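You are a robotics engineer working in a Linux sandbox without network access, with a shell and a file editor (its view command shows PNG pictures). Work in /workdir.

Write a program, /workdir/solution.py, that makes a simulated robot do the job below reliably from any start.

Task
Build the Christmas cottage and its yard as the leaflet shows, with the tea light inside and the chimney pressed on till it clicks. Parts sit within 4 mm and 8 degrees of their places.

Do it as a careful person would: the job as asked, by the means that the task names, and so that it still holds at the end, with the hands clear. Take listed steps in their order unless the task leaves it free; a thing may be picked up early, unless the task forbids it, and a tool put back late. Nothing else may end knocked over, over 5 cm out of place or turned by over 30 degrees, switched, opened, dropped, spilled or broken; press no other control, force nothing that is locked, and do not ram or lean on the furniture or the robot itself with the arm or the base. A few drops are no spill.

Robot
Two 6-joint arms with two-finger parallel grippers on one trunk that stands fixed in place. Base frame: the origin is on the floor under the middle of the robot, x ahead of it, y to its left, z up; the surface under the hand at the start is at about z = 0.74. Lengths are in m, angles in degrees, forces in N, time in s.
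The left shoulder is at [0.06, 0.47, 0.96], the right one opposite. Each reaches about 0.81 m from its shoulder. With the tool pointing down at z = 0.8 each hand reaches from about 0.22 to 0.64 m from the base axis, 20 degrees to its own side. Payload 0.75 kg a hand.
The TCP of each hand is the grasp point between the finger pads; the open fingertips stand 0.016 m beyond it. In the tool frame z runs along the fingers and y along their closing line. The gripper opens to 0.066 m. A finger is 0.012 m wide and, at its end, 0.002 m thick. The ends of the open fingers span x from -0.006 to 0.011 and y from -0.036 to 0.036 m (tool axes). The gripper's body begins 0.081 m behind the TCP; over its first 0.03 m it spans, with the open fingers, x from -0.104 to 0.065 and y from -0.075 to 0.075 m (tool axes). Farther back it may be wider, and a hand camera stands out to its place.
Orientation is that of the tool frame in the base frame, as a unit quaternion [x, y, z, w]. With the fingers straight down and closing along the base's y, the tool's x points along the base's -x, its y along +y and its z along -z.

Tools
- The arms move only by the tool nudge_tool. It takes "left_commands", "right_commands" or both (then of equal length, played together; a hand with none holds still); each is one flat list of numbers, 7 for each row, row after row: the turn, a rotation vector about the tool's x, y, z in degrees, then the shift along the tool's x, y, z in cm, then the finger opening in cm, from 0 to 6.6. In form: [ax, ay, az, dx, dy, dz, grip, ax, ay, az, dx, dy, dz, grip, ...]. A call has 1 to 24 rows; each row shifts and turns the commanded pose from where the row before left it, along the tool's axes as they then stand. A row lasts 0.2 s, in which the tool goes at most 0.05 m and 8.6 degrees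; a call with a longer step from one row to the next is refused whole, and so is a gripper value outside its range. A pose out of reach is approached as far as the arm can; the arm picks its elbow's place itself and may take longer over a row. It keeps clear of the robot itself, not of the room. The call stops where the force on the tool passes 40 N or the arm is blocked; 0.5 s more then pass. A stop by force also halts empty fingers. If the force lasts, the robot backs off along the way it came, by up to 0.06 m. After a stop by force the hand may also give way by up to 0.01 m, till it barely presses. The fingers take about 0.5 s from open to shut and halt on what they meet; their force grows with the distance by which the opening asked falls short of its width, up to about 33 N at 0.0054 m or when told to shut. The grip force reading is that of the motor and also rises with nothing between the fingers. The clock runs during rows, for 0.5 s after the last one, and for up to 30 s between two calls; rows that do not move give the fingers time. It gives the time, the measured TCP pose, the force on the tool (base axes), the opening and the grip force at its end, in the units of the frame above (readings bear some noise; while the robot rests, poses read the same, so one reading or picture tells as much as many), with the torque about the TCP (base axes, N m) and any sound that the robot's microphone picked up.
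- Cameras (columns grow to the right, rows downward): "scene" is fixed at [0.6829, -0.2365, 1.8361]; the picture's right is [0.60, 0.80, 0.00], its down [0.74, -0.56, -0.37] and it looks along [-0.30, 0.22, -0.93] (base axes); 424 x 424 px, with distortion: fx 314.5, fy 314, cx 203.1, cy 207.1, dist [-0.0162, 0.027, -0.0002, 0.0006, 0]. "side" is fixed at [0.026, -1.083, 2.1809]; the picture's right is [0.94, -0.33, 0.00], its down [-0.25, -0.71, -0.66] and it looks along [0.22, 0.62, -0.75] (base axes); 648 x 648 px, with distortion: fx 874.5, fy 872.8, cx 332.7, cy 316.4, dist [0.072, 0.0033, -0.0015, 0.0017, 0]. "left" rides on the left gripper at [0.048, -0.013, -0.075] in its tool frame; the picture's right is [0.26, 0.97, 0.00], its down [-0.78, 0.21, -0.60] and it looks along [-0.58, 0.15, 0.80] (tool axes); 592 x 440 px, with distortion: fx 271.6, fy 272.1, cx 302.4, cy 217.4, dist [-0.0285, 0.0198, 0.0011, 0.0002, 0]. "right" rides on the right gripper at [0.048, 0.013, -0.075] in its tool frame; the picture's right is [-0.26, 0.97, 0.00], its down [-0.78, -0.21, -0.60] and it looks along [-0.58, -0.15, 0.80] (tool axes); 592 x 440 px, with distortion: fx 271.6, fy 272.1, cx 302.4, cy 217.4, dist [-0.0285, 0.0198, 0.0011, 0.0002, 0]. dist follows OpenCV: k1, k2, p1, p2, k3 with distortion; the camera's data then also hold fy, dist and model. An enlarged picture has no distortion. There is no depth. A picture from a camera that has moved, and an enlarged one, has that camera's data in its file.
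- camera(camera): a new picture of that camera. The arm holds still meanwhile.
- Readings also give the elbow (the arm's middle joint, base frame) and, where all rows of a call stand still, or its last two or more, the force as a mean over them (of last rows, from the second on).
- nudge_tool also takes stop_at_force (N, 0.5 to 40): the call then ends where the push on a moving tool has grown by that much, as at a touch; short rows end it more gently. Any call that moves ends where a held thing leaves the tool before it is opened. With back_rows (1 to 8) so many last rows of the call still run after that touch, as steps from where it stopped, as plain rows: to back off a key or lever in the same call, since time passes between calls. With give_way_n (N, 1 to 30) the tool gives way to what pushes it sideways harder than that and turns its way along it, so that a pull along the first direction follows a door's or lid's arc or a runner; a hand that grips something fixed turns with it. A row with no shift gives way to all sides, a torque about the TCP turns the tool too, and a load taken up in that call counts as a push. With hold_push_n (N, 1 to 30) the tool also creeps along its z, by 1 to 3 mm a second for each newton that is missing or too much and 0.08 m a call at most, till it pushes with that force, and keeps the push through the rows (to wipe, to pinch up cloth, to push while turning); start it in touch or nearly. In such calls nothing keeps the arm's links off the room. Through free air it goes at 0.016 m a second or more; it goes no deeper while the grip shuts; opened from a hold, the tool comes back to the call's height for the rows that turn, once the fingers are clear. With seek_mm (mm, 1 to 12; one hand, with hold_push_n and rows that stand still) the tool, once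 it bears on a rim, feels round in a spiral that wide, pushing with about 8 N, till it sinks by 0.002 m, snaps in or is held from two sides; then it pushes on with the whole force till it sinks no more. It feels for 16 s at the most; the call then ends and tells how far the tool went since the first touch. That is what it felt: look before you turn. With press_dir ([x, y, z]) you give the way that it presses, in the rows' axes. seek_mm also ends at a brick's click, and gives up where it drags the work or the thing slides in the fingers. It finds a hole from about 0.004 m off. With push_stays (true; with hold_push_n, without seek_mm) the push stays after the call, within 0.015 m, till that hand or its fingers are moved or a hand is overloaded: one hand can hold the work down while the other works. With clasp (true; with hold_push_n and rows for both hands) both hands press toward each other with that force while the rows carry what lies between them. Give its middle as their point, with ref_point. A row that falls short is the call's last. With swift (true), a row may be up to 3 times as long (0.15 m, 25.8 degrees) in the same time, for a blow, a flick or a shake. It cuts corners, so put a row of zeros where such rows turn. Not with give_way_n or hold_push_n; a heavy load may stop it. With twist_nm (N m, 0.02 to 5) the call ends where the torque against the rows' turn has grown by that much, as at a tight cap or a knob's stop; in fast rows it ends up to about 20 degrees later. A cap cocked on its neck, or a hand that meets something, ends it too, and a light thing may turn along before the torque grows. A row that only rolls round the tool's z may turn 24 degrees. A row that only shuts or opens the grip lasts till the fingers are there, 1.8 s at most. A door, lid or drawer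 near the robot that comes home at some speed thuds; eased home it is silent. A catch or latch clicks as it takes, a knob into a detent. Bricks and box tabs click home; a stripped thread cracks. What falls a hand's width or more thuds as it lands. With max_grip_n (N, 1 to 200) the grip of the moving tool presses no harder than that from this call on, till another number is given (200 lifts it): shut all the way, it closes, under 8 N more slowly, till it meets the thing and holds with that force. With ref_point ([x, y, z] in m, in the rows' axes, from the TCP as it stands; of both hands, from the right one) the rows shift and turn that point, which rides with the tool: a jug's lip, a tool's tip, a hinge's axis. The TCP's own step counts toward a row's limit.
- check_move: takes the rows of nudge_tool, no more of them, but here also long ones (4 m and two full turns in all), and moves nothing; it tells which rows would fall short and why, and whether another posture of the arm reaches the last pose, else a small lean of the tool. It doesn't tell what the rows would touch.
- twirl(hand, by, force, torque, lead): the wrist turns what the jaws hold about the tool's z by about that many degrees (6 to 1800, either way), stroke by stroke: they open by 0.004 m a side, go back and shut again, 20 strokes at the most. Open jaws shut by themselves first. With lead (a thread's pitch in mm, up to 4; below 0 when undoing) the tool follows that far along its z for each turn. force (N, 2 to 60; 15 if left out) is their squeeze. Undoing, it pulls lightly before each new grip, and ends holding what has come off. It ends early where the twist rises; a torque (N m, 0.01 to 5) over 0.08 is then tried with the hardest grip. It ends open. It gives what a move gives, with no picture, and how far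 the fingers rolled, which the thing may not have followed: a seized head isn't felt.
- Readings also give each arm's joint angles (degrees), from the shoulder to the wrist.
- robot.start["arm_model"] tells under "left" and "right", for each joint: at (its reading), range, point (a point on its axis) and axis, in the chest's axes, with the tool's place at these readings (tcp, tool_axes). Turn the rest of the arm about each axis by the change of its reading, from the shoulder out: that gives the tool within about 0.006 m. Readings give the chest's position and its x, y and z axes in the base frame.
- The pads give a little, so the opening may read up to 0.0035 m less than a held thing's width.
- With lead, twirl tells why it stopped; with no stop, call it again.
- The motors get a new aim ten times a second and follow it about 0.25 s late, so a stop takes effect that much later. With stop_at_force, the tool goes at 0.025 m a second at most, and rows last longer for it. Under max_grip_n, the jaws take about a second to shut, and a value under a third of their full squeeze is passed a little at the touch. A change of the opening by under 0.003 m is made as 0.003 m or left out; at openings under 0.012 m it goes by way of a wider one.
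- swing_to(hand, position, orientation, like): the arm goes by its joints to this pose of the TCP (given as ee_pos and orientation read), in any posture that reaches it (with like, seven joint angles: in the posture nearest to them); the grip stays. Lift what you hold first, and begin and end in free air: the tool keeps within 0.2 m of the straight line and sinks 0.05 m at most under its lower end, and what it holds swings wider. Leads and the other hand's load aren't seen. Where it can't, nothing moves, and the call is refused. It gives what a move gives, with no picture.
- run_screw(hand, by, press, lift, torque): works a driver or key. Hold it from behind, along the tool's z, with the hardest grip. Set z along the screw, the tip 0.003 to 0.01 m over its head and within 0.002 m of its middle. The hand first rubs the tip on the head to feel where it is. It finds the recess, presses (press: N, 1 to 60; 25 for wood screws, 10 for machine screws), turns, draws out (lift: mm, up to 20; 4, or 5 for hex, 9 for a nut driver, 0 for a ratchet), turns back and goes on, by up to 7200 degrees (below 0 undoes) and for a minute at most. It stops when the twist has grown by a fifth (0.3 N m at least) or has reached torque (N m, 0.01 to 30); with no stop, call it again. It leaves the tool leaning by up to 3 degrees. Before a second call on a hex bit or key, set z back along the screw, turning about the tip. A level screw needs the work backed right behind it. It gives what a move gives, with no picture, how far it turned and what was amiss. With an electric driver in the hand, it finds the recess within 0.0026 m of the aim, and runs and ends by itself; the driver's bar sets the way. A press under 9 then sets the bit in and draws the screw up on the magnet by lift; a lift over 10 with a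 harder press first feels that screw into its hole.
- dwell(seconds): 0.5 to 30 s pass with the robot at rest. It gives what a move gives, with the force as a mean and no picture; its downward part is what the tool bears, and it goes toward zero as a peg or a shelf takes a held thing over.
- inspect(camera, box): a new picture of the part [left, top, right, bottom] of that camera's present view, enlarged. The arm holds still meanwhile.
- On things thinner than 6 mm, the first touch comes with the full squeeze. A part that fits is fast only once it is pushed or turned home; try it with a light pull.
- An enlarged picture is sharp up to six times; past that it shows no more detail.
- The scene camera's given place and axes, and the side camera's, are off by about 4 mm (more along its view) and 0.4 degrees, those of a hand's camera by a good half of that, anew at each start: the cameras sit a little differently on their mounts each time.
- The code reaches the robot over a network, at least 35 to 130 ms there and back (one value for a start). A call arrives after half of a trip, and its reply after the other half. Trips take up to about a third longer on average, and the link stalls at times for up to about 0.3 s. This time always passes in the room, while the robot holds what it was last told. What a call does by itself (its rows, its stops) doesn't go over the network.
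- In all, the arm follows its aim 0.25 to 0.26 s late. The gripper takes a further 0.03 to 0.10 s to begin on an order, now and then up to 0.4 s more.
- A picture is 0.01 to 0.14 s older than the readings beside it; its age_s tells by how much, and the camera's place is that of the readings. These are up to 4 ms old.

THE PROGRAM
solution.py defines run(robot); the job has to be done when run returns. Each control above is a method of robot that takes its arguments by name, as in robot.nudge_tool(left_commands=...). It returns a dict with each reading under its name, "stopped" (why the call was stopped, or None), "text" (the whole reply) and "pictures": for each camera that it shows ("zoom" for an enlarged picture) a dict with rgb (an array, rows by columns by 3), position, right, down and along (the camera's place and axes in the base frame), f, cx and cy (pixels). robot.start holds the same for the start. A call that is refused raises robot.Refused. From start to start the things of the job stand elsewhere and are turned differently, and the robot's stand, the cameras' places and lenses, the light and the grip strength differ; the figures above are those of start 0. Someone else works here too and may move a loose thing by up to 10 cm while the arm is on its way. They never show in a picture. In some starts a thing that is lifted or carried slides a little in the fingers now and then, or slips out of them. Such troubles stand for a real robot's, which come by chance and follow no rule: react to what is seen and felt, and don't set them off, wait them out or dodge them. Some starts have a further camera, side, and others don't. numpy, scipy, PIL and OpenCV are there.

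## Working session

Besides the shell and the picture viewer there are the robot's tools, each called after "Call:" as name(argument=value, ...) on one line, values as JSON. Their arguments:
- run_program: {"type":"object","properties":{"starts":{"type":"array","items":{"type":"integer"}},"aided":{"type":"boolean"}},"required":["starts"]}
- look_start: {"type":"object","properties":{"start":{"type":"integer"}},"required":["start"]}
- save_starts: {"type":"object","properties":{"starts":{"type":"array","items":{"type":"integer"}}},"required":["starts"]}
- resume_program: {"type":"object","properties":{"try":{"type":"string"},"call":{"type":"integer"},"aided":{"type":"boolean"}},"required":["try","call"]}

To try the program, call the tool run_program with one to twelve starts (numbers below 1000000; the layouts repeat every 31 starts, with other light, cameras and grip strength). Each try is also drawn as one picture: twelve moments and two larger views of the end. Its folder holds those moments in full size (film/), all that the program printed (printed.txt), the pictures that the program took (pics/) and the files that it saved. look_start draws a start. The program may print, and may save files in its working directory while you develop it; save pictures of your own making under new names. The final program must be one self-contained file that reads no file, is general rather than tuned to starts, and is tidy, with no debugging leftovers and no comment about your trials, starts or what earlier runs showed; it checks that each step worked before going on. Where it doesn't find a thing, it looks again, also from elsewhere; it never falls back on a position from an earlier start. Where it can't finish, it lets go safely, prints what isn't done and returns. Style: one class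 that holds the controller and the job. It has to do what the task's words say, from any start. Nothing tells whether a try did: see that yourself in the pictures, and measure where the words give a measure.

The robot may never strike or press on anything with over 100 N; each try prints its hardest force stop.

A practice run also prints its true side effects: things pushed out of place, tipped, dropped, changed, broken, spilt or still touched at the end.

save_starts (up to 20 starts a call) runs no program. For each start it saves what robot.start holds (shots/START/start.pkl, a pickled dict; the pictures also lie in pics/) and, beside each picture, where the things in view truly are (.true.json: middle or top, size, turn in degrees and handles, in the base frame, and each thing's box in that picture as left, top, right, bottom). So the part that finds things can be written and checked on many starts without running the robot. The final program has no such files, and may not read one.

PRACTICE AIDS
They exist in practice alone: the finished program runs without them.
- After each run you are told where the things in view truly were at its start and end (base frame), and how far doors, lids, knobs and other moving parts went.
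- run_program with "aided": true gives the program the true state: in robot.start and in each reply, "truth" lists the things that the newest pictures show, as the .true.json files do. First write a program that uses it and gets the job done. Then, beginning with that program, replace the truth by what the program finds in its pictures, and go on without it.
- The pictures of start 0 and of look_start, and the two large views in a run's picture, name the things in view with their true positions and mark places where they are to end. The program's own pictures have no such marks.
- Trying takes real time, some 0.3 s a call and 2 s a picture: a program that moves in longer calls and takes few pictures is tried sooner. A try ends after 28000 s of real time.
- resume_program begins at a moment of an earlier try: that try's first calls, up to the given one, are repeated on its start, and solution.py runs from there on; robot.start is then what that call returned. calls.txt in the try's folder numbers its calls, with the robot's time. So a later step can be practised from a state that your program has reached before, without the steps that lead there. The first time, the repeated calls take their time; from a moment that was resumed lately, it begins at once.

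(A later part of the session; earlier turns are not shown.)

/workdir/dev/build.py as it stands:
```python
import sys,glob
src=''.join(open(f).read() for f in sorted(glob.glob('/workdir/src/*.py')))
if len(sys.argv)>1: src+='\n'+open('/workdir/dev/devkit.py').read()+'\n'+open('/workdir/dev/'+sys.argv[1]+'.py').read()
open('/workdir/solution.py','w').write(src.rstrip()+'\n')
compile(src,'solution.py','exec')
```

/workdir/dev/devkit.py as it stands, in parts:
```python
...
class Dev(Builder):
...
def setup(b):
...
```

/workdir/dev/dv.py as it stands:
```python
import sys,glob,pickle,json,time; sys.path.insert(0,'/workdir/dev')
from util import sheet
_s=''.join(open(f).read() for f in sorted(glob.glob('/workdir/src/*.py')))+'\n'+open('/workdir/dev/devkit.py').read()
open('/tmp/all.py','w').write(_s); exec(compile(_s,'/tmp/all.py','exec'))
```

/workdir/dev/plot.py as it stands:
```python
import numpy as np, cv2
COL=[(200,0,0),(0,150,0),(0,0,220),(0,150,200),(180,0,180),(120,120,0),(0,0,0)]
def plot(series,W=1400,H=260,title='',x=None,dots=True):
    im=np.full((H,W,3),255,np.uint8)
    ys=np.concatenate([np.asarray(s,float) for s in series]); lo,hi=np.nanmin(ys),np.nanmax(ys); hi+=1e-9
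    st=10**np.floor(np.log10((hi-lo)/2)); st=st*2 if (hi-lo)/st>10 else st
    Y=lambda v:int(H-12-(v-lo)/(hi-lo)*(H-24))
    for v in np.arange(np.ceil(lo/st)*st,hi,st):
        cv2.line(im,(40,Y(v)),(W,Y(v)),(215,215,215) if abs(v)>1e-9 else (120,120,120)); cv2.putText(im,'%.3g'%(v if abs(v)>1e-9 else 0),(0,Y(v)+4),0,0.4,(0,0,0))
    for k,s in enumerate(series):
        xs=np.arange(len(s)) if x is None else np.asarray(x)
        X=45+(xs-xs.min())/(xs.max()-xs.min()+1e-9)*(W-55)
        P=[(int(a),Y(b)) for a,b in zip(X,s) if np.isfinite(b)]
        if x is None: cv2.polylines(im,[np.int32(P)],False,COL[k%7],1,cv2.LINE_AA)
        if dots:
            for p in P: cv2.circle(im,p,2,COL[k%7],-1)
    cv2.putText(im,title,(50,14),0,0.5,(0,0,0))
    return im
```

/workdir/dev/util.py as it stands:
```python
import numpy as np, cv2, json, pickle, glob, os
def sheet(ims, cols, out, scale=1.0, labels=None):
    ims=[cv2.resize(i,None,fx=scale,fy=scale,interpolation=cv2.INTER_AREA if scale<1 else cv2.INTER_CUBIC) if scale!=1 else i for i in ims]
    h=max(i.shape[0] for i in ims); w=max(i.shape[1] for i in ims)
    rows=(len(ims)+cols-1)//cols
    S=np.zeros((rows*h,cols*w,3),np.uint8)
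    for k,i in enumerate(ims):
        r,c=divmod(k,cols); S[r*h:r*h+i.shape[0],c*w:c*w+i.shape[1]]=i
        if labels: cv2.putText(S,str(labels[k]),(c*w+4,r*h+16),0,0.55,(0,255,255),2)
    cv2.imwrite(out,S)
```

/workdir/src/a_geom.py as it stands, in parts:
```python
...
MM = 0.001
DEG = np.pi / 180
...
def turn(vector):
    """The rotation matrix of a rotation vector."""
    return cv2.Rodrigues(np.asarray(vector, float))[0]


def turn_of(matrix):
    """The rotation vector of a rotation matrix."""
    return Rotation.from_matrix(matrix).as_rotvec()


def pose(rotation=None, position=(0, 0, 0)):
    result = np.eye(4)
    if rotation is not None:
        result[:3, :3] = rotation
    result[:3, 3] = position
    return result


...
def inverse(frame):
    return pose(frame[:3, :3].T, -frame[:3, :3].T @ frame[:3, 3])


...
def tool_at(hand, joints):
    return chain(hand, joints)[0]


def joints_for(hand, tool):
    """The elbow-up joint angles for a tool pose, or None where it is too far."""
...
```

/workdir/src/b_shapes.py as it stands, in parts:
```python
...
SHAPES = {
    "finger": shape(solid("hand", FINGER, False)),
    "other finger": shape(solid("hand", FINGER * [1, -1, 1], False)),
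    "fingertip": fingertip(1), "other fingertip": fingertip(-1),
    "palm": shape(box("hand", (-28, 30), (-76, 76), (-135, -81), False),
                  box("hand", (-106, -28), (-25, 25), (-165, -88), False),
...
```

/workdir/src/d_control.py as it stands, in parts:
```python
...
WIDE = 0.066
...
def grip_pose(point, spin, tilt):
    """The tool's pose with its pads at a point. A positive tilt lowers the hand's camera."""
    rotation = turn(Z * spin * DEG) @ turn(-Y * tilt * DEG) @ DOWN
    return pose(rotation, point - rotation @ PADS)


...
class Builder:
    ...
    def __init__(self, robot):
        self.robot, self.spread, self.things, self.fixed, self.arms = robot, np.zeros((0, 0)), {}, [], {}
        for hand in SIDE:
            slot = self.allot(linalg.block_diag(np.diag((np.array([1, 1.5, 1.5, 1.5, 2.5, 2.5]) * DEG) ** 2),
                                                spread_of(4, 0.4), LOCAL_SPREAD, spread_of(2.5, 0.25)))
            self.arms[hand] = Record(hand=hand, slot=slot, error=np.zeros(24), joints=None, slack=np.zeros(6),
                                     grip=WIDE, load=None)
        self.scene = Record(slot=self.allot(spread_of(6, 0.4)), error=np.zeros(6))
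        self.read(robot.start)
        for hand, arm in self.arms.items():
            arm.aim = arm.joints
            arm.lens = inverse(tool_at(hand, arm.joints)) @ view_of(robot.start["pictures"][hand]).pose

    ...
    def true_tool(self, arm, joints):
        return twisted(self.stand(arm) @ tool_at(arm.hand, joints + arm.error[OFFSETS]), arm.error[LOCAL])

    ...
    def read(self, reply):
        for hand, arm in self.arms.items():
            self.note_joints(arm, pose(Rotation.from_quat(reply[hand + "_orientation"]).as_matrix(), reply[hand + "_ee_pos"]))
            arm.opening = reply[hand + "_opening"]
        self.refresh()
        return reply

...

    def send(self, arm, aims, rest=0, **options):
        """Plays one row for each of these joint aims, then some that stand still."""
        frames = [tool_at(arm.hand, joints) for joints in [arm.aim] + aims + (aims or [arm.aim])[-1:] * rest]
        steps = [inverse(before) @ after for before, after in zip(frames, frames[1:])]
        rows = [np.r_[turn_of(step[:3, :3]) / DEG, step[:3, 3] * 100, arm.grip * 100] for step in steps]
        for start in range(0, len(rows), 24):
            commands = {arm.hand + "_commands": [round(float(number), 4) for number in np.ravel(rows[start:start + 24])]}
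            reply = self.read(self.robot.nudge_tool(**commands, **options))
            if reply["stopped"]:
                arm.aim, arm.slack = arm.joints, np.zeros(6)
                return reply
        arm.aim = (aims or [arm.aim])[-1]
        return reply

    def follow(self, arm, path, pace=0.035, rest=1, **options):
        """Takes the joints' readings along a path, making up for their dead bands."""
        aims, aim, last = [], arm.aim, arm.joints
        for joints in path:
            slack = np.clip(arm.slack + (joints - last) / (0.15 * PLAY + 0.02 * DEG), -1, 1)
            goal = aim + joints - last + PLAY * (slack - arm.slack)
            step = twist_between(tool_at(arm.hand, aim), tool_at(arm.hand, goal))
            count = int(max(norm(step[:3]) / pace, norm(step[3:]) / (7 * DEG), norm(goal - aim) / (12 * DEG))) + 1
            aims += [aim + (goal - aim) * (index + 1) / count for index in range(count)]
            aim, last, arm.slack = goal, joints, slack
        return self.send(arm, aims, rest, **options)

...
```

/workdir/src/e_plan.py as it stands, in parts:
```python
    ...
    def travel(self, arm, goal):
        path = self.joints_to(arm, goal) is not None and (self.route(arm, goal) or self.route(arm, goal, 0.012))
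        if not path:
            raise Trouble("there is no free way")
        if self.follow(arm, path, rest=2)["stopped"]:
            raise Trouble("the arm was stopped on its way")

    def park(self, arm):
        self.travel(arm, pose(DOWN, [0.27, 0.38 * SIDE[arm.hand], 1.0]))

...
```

View /workdir/runs/009_start0/film.png

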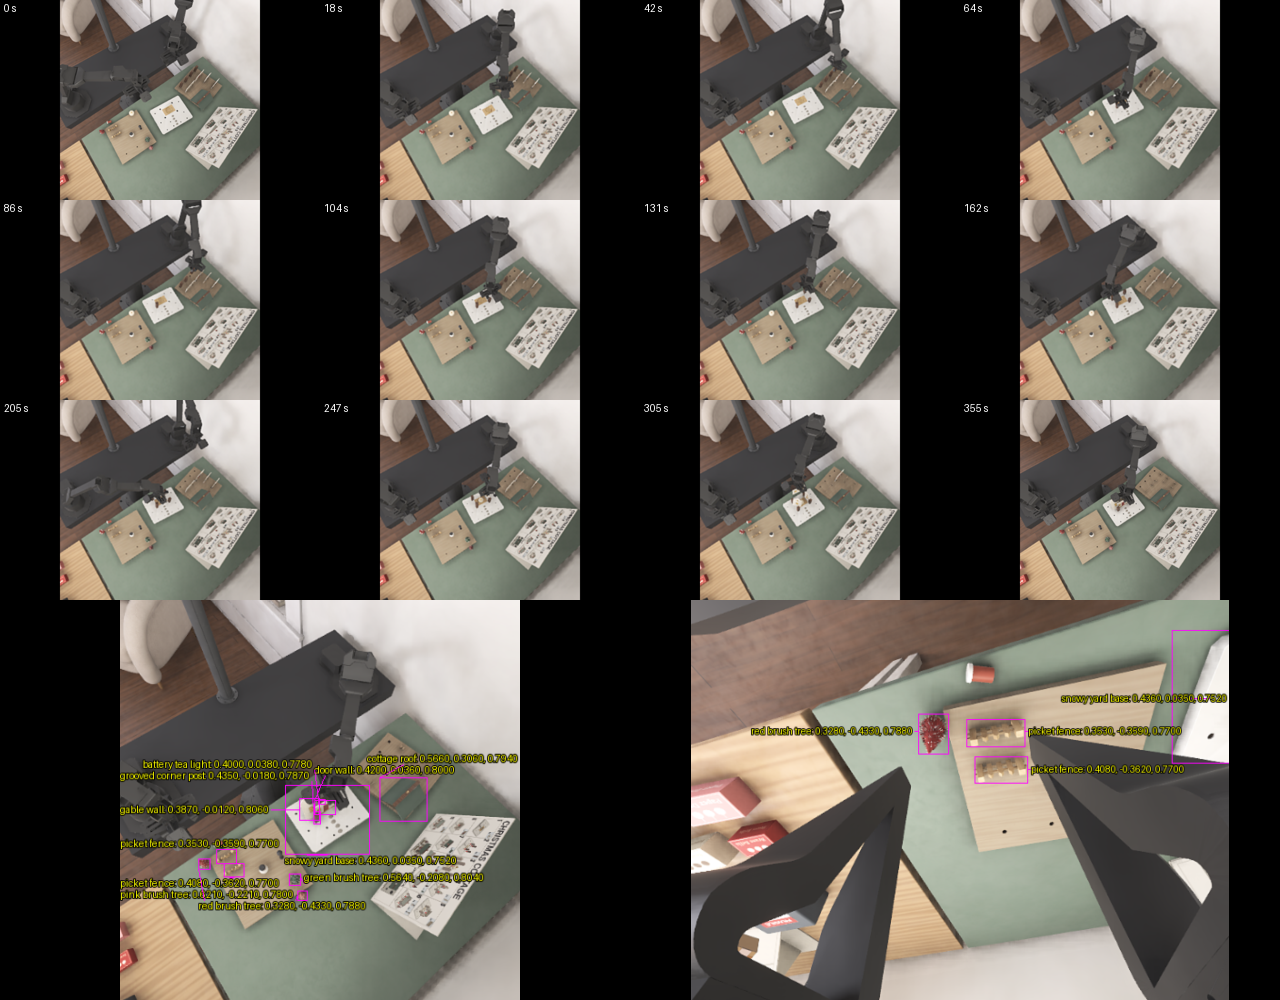

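```bash
cd /workdir && cat >> dev/dv.py <<'E'
def load(path):
    class Up(pickle.Unpickler):
        def persistent_load(p,k): return SHAPES[k]
    b=Dev.__new__(Dev); n,d=Up(open(sorted(glob.glob(path))[-1],'rb')).load(); vars(b).update(d); b.logf=sys.stdout; b.robot=Record(n=n,t=0); return b
E
cat > /tmp/t.py <<'E'
import sys; sys.path.insert(0,'/workdir/dev')
from dv import *
b=load('runs/009_start0/cp_end*')
M=[m for m in b.moves if m[0]=='left']
for m in M[13:24]+M[44:55]:
    h,(a0,q0),aims,a1,q1,o,st=m
    print(len(aims),'dcmd',(a1-a0)/DEG,'dq',(q1-q0)/DEG,'lag',(q1-a1)/DEG)
from plot import plot
ims=[]
for j in range(6):
    ims.append(plot([[(m[4]-m[3])[j]/DEG for m in M],[np.clip((m[4]-m[1][1])[j]/DEG,-1,1)*0.3 for m in M]],H=200,title='J%d lag (blue), dq clipped (green)'%(j+1)))
cv2.imwrite('v/a.png',np.vstack(ims))
E
python /tmp/t.py
```

```text
5 dcmd [-0.02 -5.17 -1.44  1.34  4.11 -2.24] dq [-0.11 -3.03 -0.31  1.12  3.1  -1.7 ] lag [-0.06  1.24  0.58  0.67 -0.45 -0.27]
1 dcmd [-0.02 -3.7  -1.27  1.17  4.64 -2.13] dq [ 0.16 -3.95 -1.23  1.13  4.89 -1.96] lag [ 0.12  1.    0.62  0.63 -0.2  -0.1 ]
40 dcmd [  30.32   43.02  -68.84   37.8     3.45 -189.02] dq [  30.26   41.9   -70.76   36.75    4.5  -188.59] lag [ 0.15 -0.13 -1.23 -0.48  0.8   0.55]
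2 dcmd [ 0.12  0.48  2.18  1.39 -2.7  -1.08] dq [ 0.16  0.27  2.47  1.36 -2.78 -0.8 ] lag [ 0.17 -0.3  -1.   -0.49  0.8   0.81]
1 dcmd [ 0.01  0.31 -0.76  0.01 -0.15 -0.2 ] dq [-0.    0.48  0.06  0.15 -0.19 -0.58] lag [ 0.1  -0.1  -0.16 -0.26  0.72  0.24]
1 dcmd [ 0.01 -1.2  -0.26 -0.37  0.22  0.78] dq [-0.    0.18 -0.32 -0.17 -0.21  0.71] lag [ 0.08  1.28 -0.23 -0.06  0.3   0.17]
1 dcmd [ 0.02 -1.34  0.81  0.17  0.57 -0.73] dq [ 0.02 -0.17  0.42 -0.1   0.31 -0.66] lag [ 0.09  2.44 -0.61 -0.33  0.04  0.24]
1 dcmd [-0.01 -0.19 -0.95  0.25 -0.38  0.73] dq [-0.03 -0.09 -0.59  0.41  0.13  0.67] lag [ 0.06  2.54 -0.25 -0.17  0.56  0.17]
1 dcmd [ 0.04 -0.1   1.01 -0.51 -0.4  -0.74] dq [-0.   -0.02 -0.02 -0.59 -0.04 -0.35] lag [ 0.02  2.62 -1.28 -0.25  0.92  0.56]
9 dcmd [ 0.04  2.86  0.92  0.83 -1.62 -0.52] dq [ 0.03 -0.01  1.07  0.56 -1.78 -0.63] lag [ 0.01 -0.26 -1.12 -0.52  0.76  0.45]
3 dcmd [ 0.01  1.7   0.25  0.26 -1.02 -0.34] dq [-0.05  0.15  0.03  0.77 -0.71 -0.18] lag [-0.05 -1.81 -1.34 -0.01  1.07  0.6 ]
1 dcmd [ 0.08 -1.67  0.37  0.57 -0.27 -0.7 ] dq [ 0.2  -0.08  0.12  0.25 -0.37 -0.1 ] lag [0.12 0.78 0.29 0.36 0.47 0.12]
0 dcmd [0. 0. 0. 0. 0. 0.] dq [-0.01 -0.    0.03  0.24 -0.08 -0.14] lag [ 0.1   0.78  0.33  0.59  0.39 -0.02]
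4 dcmd [-0.03 -3.5  -1.14 -1.33  4.15  1.79] dq [ 0.19 -3.15 -1.09 -1.83  3.88  2.31] lag [0.33 1.12 0.37 0.09 0.12 0.5 ]
1 dcmd [-0.04 -3.32 -1.44 -1.03  4.66  1.41] dq [-0.01 -3.32 -1.27 -0.92  4.64  1.27] lag [0.35 1.12 0.55 0.2  0.1  0.37]
24 dcmd [ 25.32  22.24 -30.51  -2.46  11.06   7.27] dq [ 24.84  21.17 -32.23  -3.02  11.45   6.95] lag [-0.15 -0.03 -0.99 -0.29  0.29 -0.04]
2 dcmd [ 0.5   0.85  1.87  0.29 -2.27  0.74] dq [ 0.58  0.56  1.99 -0.03 -2.08  1.02] lag [-0.11 -0.32 -0.86 -0.57  0.47  0.17]
1 dcmd [-0.24  0.46 -0.41  0.33 -0.33 -1.26] dq [-0.12  0.3  -0.06  0.74 -0.21 -1.21] lag [ 0.   -0.46 -0.45 -0.15  0.5   0.21]
1 dcmd [ 0.25  0.16 -0.04 -0.64 -0.12  0.74] dq [ 0.13  0.19 -0.   -0.69 -0.02  0.4 ] lag [-0.11 -0.44 -0.42 -0.2   0.6  -0.14]
1 dcmd [-0.28 -0.16 -0.03  0.53 -0.1  -0.29] dq [-0.01 -0.04  0.11  0.31 -0.41  0.04] lag [ 0.15 -0.31 -0.27 -0.42  0.29  0.19]
1 dcmd [-0.09  0.13 -0.42 -0.07  0.8  -0.27] dq [-0.2   0.08 -0.15  0.28  0.13 -0.5 ] lag [ 0.04 -0.36 -0.   -0.06 -0.38 -0.05]
1 dcmd [ 0.38 -0.44  0.17 -0.49  0.17  0.81] dq [ 0.14 -0.08  0.15 -0.37  0.67  0.54] lag [-0.21 -0.   -0.02  0.05  0.12 -0.31]
```

View /workdir/v/a.png

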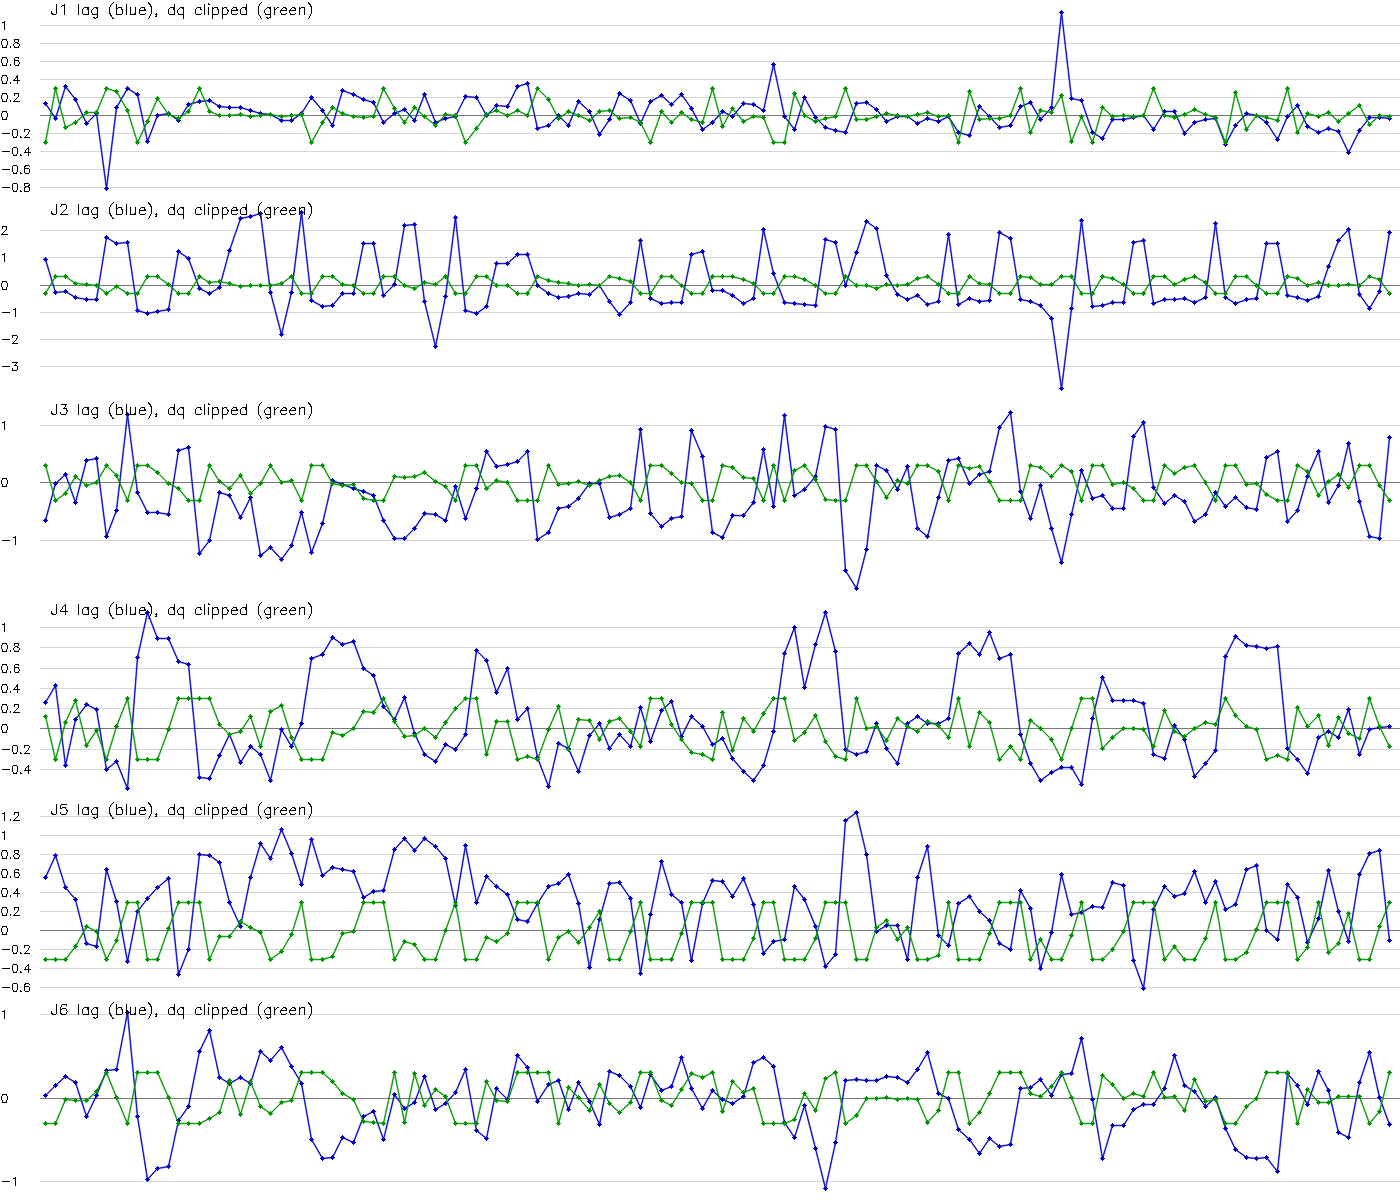

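```bash
cd /workdir && cat dev/exp5.py; cat > dev/exp8.py <<'E'
def body(b):
    setup(b); L,R=b.arms['left'],b.arms['right']
    b.park(R); b.travel(L,grip_pose(np.array([0.42,0.05,0.93]),-20,10)); out=[]
    def rows(r,tag,**k):
        rep=b.read(b.robot.nudge_tool(left_commands=[float(x) for x in np.ravel(r)],**k))
        out.append((tag,L.joints.copy(),np.delete(rep['left_joint angles'],2),np.array(rep['left_ee_pos']),rep['time_s']))
    d=L.tool[:3,:3].T@-Z
    row=lambda mm,v=d:[0,0,0,*(v*mm/10),6.6]
    rows([row(10)]*2+[row(0)]*3,'pre')
    for mm,n,c in ((0.05,10,8),(0.1,10,8),(0.2,5,8),(0.5,2,8),(1,1,8),(0.2,1,8)):
        for i in range(c): rows([row(mm)]*n+[row(0)]*2,'z%g*%d'%(mm,n))
    for i in range(8): rows([row(0.5)]*2+[row(0)]*2,'stop',stop_at_force=20)
    for i in range(8): rows([row(0.5)]*2+[row(0)]*2,'give',give_way_n=20)
    for i in range(8): rows([row(0.5)]*2+[row(0)]*2,'swift',swift=True)
    for i in range(8): rows([row(0)]*4,'zero')
    for mm,n,c in ((0.05,10,10),(0.5,1,10)):
        for i in range(c): rows([row(mm,Y)]*n+[row(0)]*2,'y%g*%d'%(mm,n))
    for i in range(8): rows([row(3,X),row(-3,X)]+[row(0)]*3,'wig')
    pickle.dump(out,open('o.pkl','wb'))
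E
python dev/build.py exp8
```

```text
def run(robot):
    a=Arm(robot,'left'); out={}
    P=pose(rz(-0.5)@DOWN,[0.42,0.10,0.86])
    def at(z): T=P.copy(); T[2,3]+=z; return T
    for name,n,extra,kw in (('1row',1,0,{}),('1row+2',1,2,{}),('5rows',5,0,{}),('12rows',12,0,{}),('stop',3,0,dict(stop_at_force=30))):
        for i in range(6):
            a.go(at(0.07)); a.go(at(0.01),n=8); i0=len(a.log)-1
            a.go(at(0),n=n,extra=extra,**kw); a.go(at(-0.005),n=n,extra=extra,**kw); a.go(at(-0.0055),n=n,extra=extra,**kw); a.dwell(0.5)
            out.setdefault(name,[]).append(a.log[i0:])
    for i in range(12):
        a.go(at(-0.0055+0.00002*(i%2))); out.setdefault('tiny',[]).append(a.log[-1:])
    pickle.dump(out,open('log.pkl','wb'))
```

Call:
run_program(starts=[0], aided=true)

```text
start 0: the program ran to its end; ended at 201 s after 112 calls; force stops 0; side effects: none; picture: runs/010_start0/film.png
truly, at the start (base frame, m): snowy yard base middle [0.517, 0.042, 0.752], turned 83.0 degrees; grooved corner post middle [0.345, 0.439, 0.785], turned -78.0 degrees; grooved corner post middle [0.359, 0.375, 0.785], turned -78.0 degrees; grooved corner post middle [0.372, 0.31, 0.785], turned -78.0 degrees; grooved corner post middle [0.386, 0.246, 0.785], turned -78.0 degrees; door wall middle [0.411, 0.417, 0.793], turned -78.0 degrees; window wall middle [0.438, 0.29, 0.793], turned -78.0 degrees; gable wall middle [0.466, 0.449, 0.812], turned -78.0 degrees; gable wall middle [0.539, 0.465, 0.812], turned -78.0 degrees; battery tea light middle [0.337, -0.191, 0.776], turned 23.0 degrees; cottage roof middle [0.572, 0.305, 0.794], turned 96.0 degrees; picket fence middle [0.353, -0.359, 0.77], turned -94.0 degrees; picket fence middle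 [0.408, -0.362, 0.77], turned -94.0 degrees; green brush tree middle [0.564, -0.208, 0.804], turned -94.0 degrees; pink brush tree middle [0.621, -0.221, 0.78], turned 84.0 degrees; red brush tree middle [0.328, -0.433, 0.788], turned 95.0 degrees
truly, at the end (base frame, m): snowy yard base middle [0.517, 0.042, 0.752], turned 83.0 degrees; grooved corner post middle [0.345, 0.439, 0.785], turned -78.0 degrees; grooved corner post middle [0.359, 0.375, 0.785], turned -78.0 degrees; grooved corner post middle [0.372, 0.31, 0.785], turned -78.0 degrees; grooved corner post middle [0.386, 0.246, 0.785], turned -78.0 degrees; door wall middle [0.411, 0.417, 0.793], turned -78.0 degrees; window wall middle [0.438, 0.29, 0.793], turned -78.0 degrees; gable wall middle [0.466, 0.449, 0.812], turned -78.0 degrees; gable wall middle [0.539, 0.465, 0.812], turned -78.0 degrees; battery tea light middle [0.337, -0.191, 0.776], turned 23.0 degrees; cottage roof middle [0.572, 0.305, 0.794], turned 96.0 degrees; picket fence middle [0.353, -0.359, 0.77], turned -94.0 degrees; picket fence middle [0.408, -0.362, 0.77], turned -94.0 degrees; green brush tree middle [0.564, -0.208, 0.804], turned -94.0 degrees; pink brush tree middle [0.621, -0.221, 0.78], turned 84.0 degrees; red brush tree middle [0.328, -0.433, 0.788], turned 95.0 degrees
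```

```bash
cd /workdir && cat > /tmp/t.py <<'E'
import sys; sys.path.insert(0,'/workdir/dev')
from dv import *
from plot import plot
o=pickle.load(open('runs/010_start0/o.pkl','rb'))
P=np.array([x[3] for x in o])*1e3; Q=np.array([x[1] for x in o])/DEG; Q2=np.array([x[2] for x in o]); tags=[x[0] for x in o]; t=np.array([x[4] for x in o])
for tag in dict.fromkeys(tags[1:]):
    i=np.array([k for k,g in enumerate(tags) if g==tag]); d=P[i]-P[i-1]
    print(tag.ljust(9),i[0],'mean',d.mean(0),'sd',d.std(0),'dq sd',(Q[i]-Q[i-1]).std(0),'dt',(t[i]-t[i-1]).mean().round(2))
cv2.imwrite('v/a.png',np.vstack([plot([P[:,0]-P[0,0],P[:,1]-P[0,1]],title='x y'),plot([P[:,2]-P[0,2]],title='z')]))
E
python /tmp/t.py
```

```text
z0.05*10  1 mean [ 0.    0.   -0.01] sd [0.   0.   0.03] dq sd [0.   0.   0.   0.   0.01 0.  ] dt 2.95
z0.1*10   9 mean [ 0.16  0.01 -1.16] sd [0.24 0.37 1.14] dq sd [0.03 0.12 0.15 0.05 0.19 0.05] dt 2.95
z0.2*5    17 mean [ 0.25 -0.18 -0.9 ] sd [0.33 0.4  0.73] dq sd [0.03 0.07 0.05 0.04 0.13 0.05] dt 1.94
z0.5*2    25 mean [ 0.1  -0.12 -0.88] sd [0.17 0.25 0.52] dq sd [0.03 0.08 0.1  0.05 0.1  0.07] dt 1.35
z1*1      33 mean [-0.05  0.09 -1.01] sd [0.25 0.43 0.88] dq sd [0.02 0.06 0.18 0.01 0.13 0.02] dt 1.15
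z0.2*1    41 mean [ 0.01  0.   -0.38] sd [0.03 0.07 0.55] dq sd [0.   0.04 0.05 0.   0.08 0.01] dt 1.14
stop      49 mean [-0.11  0.11 -1.12] sd [0.5  0.61 1.06] dq sd [0.02 0.07 0.28 0.04 0.19 0.05] dt 1.35
give      57 mean [ 0.07 -0.1  -0.75] sd [0.22 0.32 0.6 ] dq sd [0.03 0.1  0.16 0.07 0.11 0.08] dt 1.34
swift     65 mean [-0.03  0.08 -1.04] sd [0.13 0.17 0.72] dq sd [0.02 0.03 0.12 0.05 0.15 0.05] dt 1.35
zero      73 mean [ 0.    0.   -0.01] sd [0.   0.   0.03] dq sd [0. 0. 0. 0. 0. 0.] dt 1.35
y0.05*10  81 mean [ 0.27  1.06 -0.98] sd [0.7  0.55 0.78] dq sd [0.08 0.06 0.09 0.06 0.11 0.12] dt 2.94
y0.5*1    91 mean [ 0.06  0.53 -0.51] sd [0.33 0.63 0.78] dq sd [0.04 0.05 0.21 0.03 0.14 0.03] dt 1.14
wig       101 mean [-0.32  0.31 -0.61] sd [0.68 0.72 1.29] dq sd [0.01 0.02 0.24 0.04 0.09 0.01] dt 1.56
```

View /workdir/v/a.png

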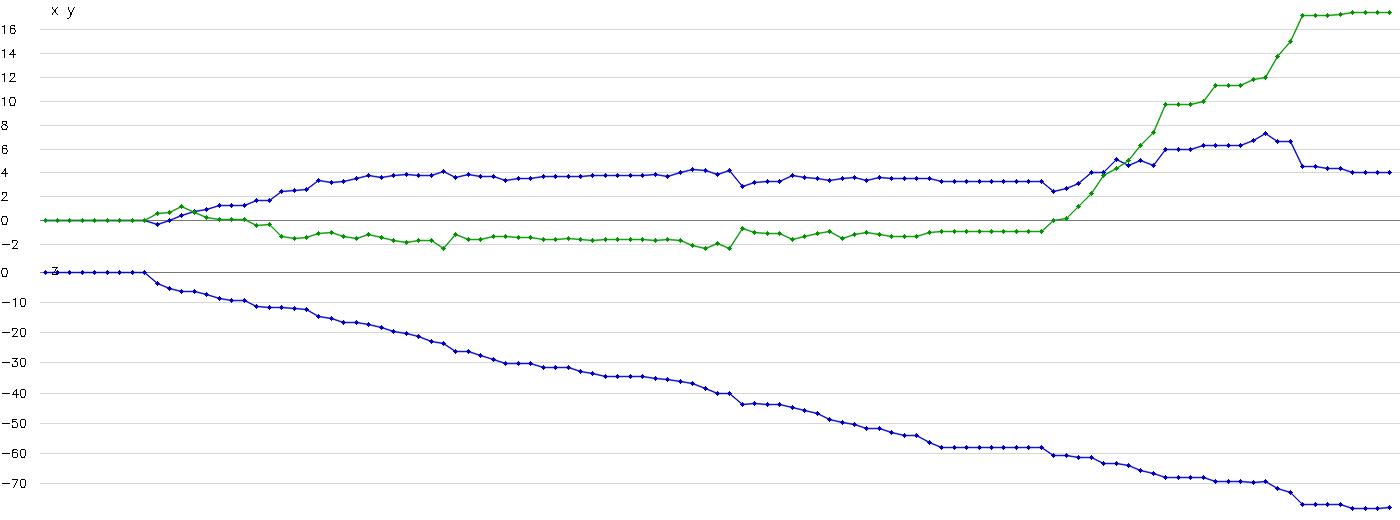

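```bash
cd /workdir && cat >> /tmp/t.py <<'E'
b=load('runs/010_start0/cp_end*'); L=b.arms['left']
C=tool_at('left',L.aim); T0=None
d=None; cm=[]
T=b.true_tool(L,b.moves[-1][4]); d=T[:3,:3].T@-Z
steps={'pre':20*d,'z0.05*10':.5*d,'z0.1*10':d,'z0.2*5':d,'z0.5*2':d,'z1*1':d,'z0.2*1':.2*d,'stop':d,'give':d,'swift':d,'zero':0*d,'y0.05*10':.5*Y,'y0.5*1':.5*Y,'wig':0*Y}
for g in tags: C=C@pose(None,steps[g]*MM); cm.append(joints_for('left',C)/DEG)
cm=np.array(cm)
cv2.imwrite('v/a.png',np.vstack([plot([Q[:,j]-cm[0,j],cm[:,j]-cm[0,j]] ,H=190,title='J%d read (blue) cmd (green)'%(j+1)) for j in range(6)]))
E
python /tmp/t.py >/dev/null
```

```text
(no output)
```

View /workdir/v/a.png

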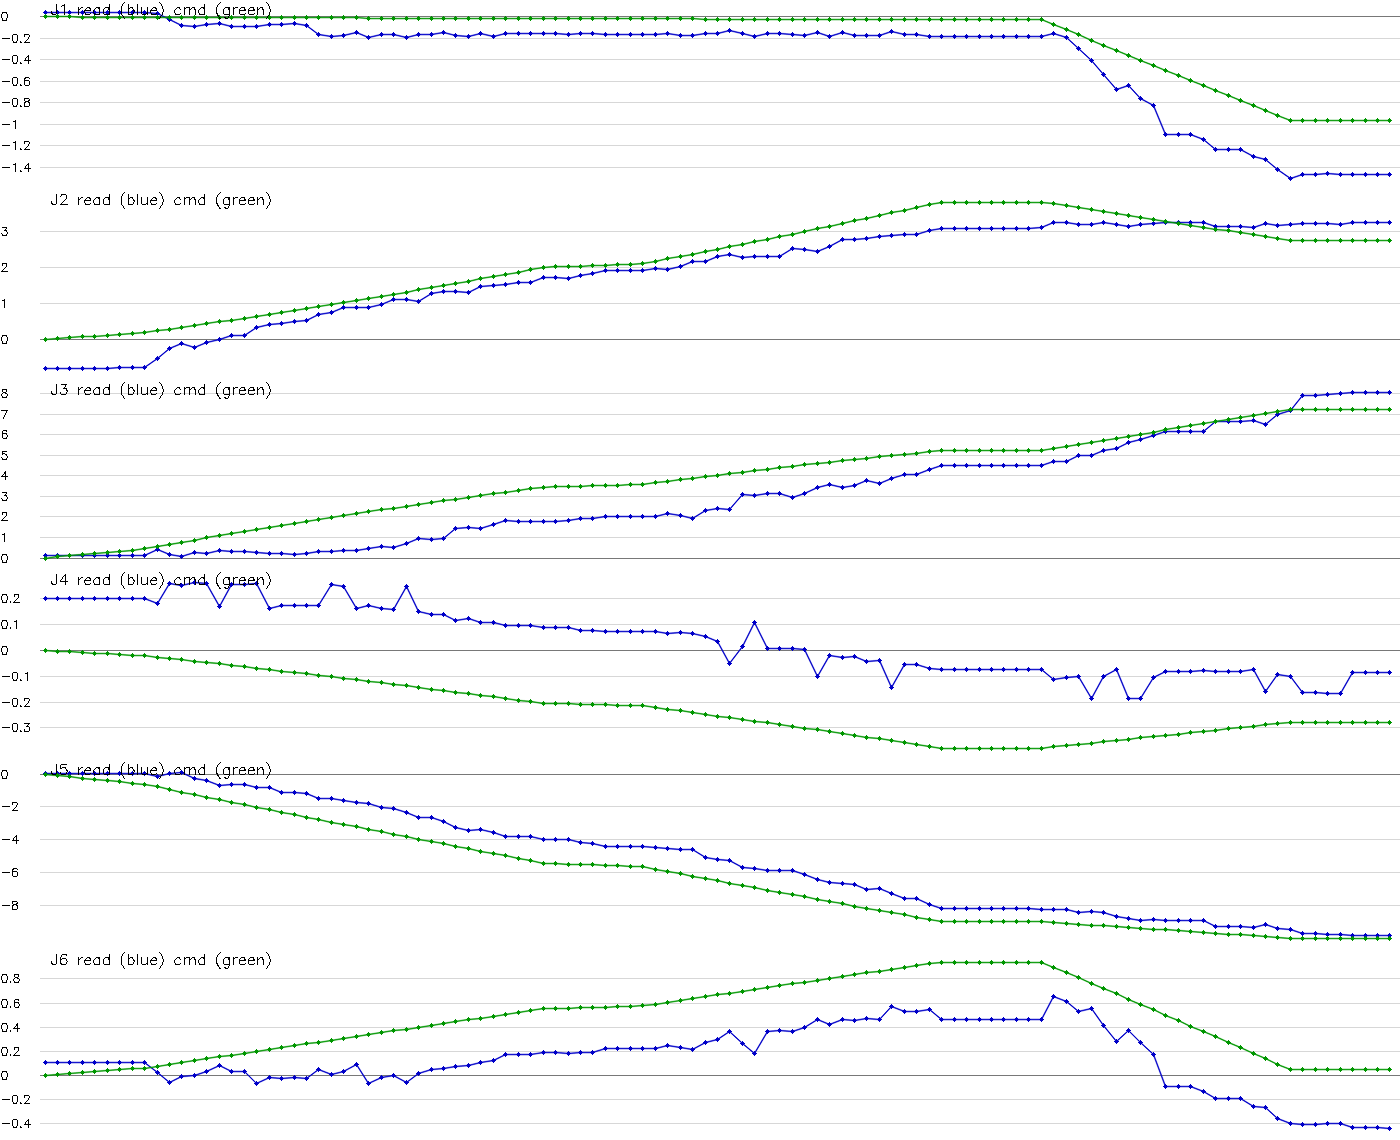

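```bash
cd /workdir && python - <<'E'
s=open('src/d_control.py').read()
a=s.index('    def send(self'); b=s.index('    def follow(self')
s=s[:a]+'''    def send(self, arm, aims, rest=0, **options):
        """Plays one row for each of these joint aims, then some that stand still."""
        rows = []
        for joints in aims:
            step = inverse(arm.command) @ tool_at(arm.hand, joints)
            rows.append(np.round(np.r_[turn_of(step[:3, :3]) / DEG, step[:3, 3] * 100], 2))
            arm.command, arm.aim = arm.command @ pose(turn(rows[-1][:3] * DEG), rows[-1][3:] / 100), joints
        rows = [[*map(float, row), round(arm.grip * 100, 2)] for row in rows + [np.zeros(6)] * rest]
        for start in range(0, len(rows), 24):
            reply = self.read(self.robot.nudge_tool(**{arm.hand + "_commands": sum(rows[start:start + 24], [])}, **options))
            if reply["stopped"]:
                self.restart(arm)
                break
        return reply

    def restart(self, arm):
        """At the start and after a stop, the robot's command is where the tool is."""
        arm.aim, arm.command, arm.slack = arm.joints, tool_at(arm.hand, arm.joints), np.zeros(6)

'''+s[b:]
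s=s.replace('''            arm.aim = arm.joints
            arm.lens''','''            self.restart(arm)
            arm.lens''').replace('''joints=None, slack=np.zeros(6),
                                     grip=WIDE, load=None)''','''joints=None, grip=WIDE, load=None)''')
open('src/d_control.py','w').write(s)
E
cat > dev/exp8.py <<'E'
def body(b):
    setup(b); L,R=b.arms['left'],b.arms['right']
    b.park(R); b.travel(L,grip_pose(np.array([0.42,0.05,0.90]),-20,10)); out=[]
    for j,st,n in ((0,.05,10),(1,.1,12),(2,.1,22),(3,.07,12),(4,.08,14),(5,.1,8)):
        for sg in (1,-1,1):
            for i in range(n):
                step=st*(3 if j==1 and sg<0 else 1)
                rep=b.send(L,[L.aim+np.eye(6)[j]*sg*step*DEG],1)
                out.append((j,L.aim.copy(),L.joints.copy(),np.delete(rep['left_joint angles'],2),np.array(rep['left_ee_pos'])))
    pickle.dump(out,open('o.pkl','wb'))
E
python dev/build.py exp8
```

```text
(no output)
```

Call:
run_program(starts=[0], aided=true)

```text
start 0: the program ran to its end; ended at 233 s after 237 calls; force stops 0; side effects: none; picture: runs/011_start0/film.png
truly, at the start (base frame, m): snowy yard base middle [0.517, 0.042, 0.752], turned 83.0 degrees; grooved corner post middle [0.345, 0.439, 0.785], turned -78.0 degrees; grooved corner post middle [0.359, 0.375, 0.785], turned -78.0 degrees; grooved corner post middle [0.372, 0.31, 0.785], turned -78.0 degrees; grooved corner post middle [0.386, 0.246, 0.785], turned -78.0 degrees; door wall middle [0.411, 0.417, 0.793], turned -78.0 degrees; window wall middle [0.438, 0.29, 0.793], turned -78.0 degrees; gable wall middle [0.466, 0.449, 0.812], turned -78.0 degrees; gable wall middle [0.539, 0.465, 0.812], turned -78.0 degrees; battery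 tea light middle [0.337, -0.191, 0.776], turned 23.0 degrees; cottage roof middle [0.572, 0.305, 0.794], turned 96.0 degrees; picket fence middle [0.353, -0.359, 0.77], turned -94.0 degrees; picket fence middle [0.408, -0.362, 0.77], turned -94.0 degrees; green brush tree middle [0.564, -0.208, 0.804], turned -94.0 degrees; pink brush tree middle [0.621, -0.221, 0.78], turned 84.0 degrees; red brush tree middle [0.328, -0.433, 0.788], turned 95.0 degrees
truly, at the end (base frame, m): snowy yard base middle [0.517, 0.042, 0.752], turned 83.0 degrees; grooved corner post middle [0.345, 0.439, 0.785], turned -78.0 degrees; grooved corner post middle [0.359, 0.375, 0.785], turned -78.0 degrees; grooved corner post middle [0.372, 0.31, 0.785], turned -78.0 degrees; grooved corner post middle [0.386, 0.246, 0.785], turned -78.0 degrees; door wall middle [0.411, 0.417, 0.793], turned -78.0 degrees; window wall middle [0.438, 0.29, 0.793], turned -78.0 degrees; gable wall middle [0.466, 0.449, 0.812], turned -78.0 degrees; gable wall middle [0.539, 0.465, 0.812], turned -78.0 degrees; battery tea light middle [0.337, -0.191, 0.776], turned 23.0 degrees; cottage roof middle [0.572, 0.305, 0.794], turned 96.0 degrees; picket fence middle [0.353, -0.359, 0.77], turned -94.0 degrees; picket fence middle [0.408, -0.362, 0.77], turned -94.0 degrees; green brush tree middle [0.564, -0.208, 0.804], turned -94.0 degrees; pink brush tree middle [0.621, -0.221, 0.78], turned 84.0 degrees; red brush tree middle [0.328, -0.433, 0.788], turned 95.0 degrees
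```

```bash
cd /workdir && cat > /tmp/t.py <<'E'
import sys; sys.path.insert(0,'/workdir/dev')
from dv import *
from plot import plot
o=pickle.load(open('runs/011_start0/o.pkl','rb'))
A=np.array([x[1] for x in o])/DEG; Q=np.array([x[2] for x in o])/DEG; Q2=np.array([x[3] for x in o])
cv2.imwrite('v/a.png',np.vstack([plot([Q[:,j]-A[0,j],A[:,j]-A[0,j],Q2[:,j]-A[0,j]] ,W=1900,H=230,title='J%d from pose (blue) cmd (green) joint reading (red)'%(j+1)) for j in range(6)]))
E
python /tmp/t.py
```

```text
(no output)
```

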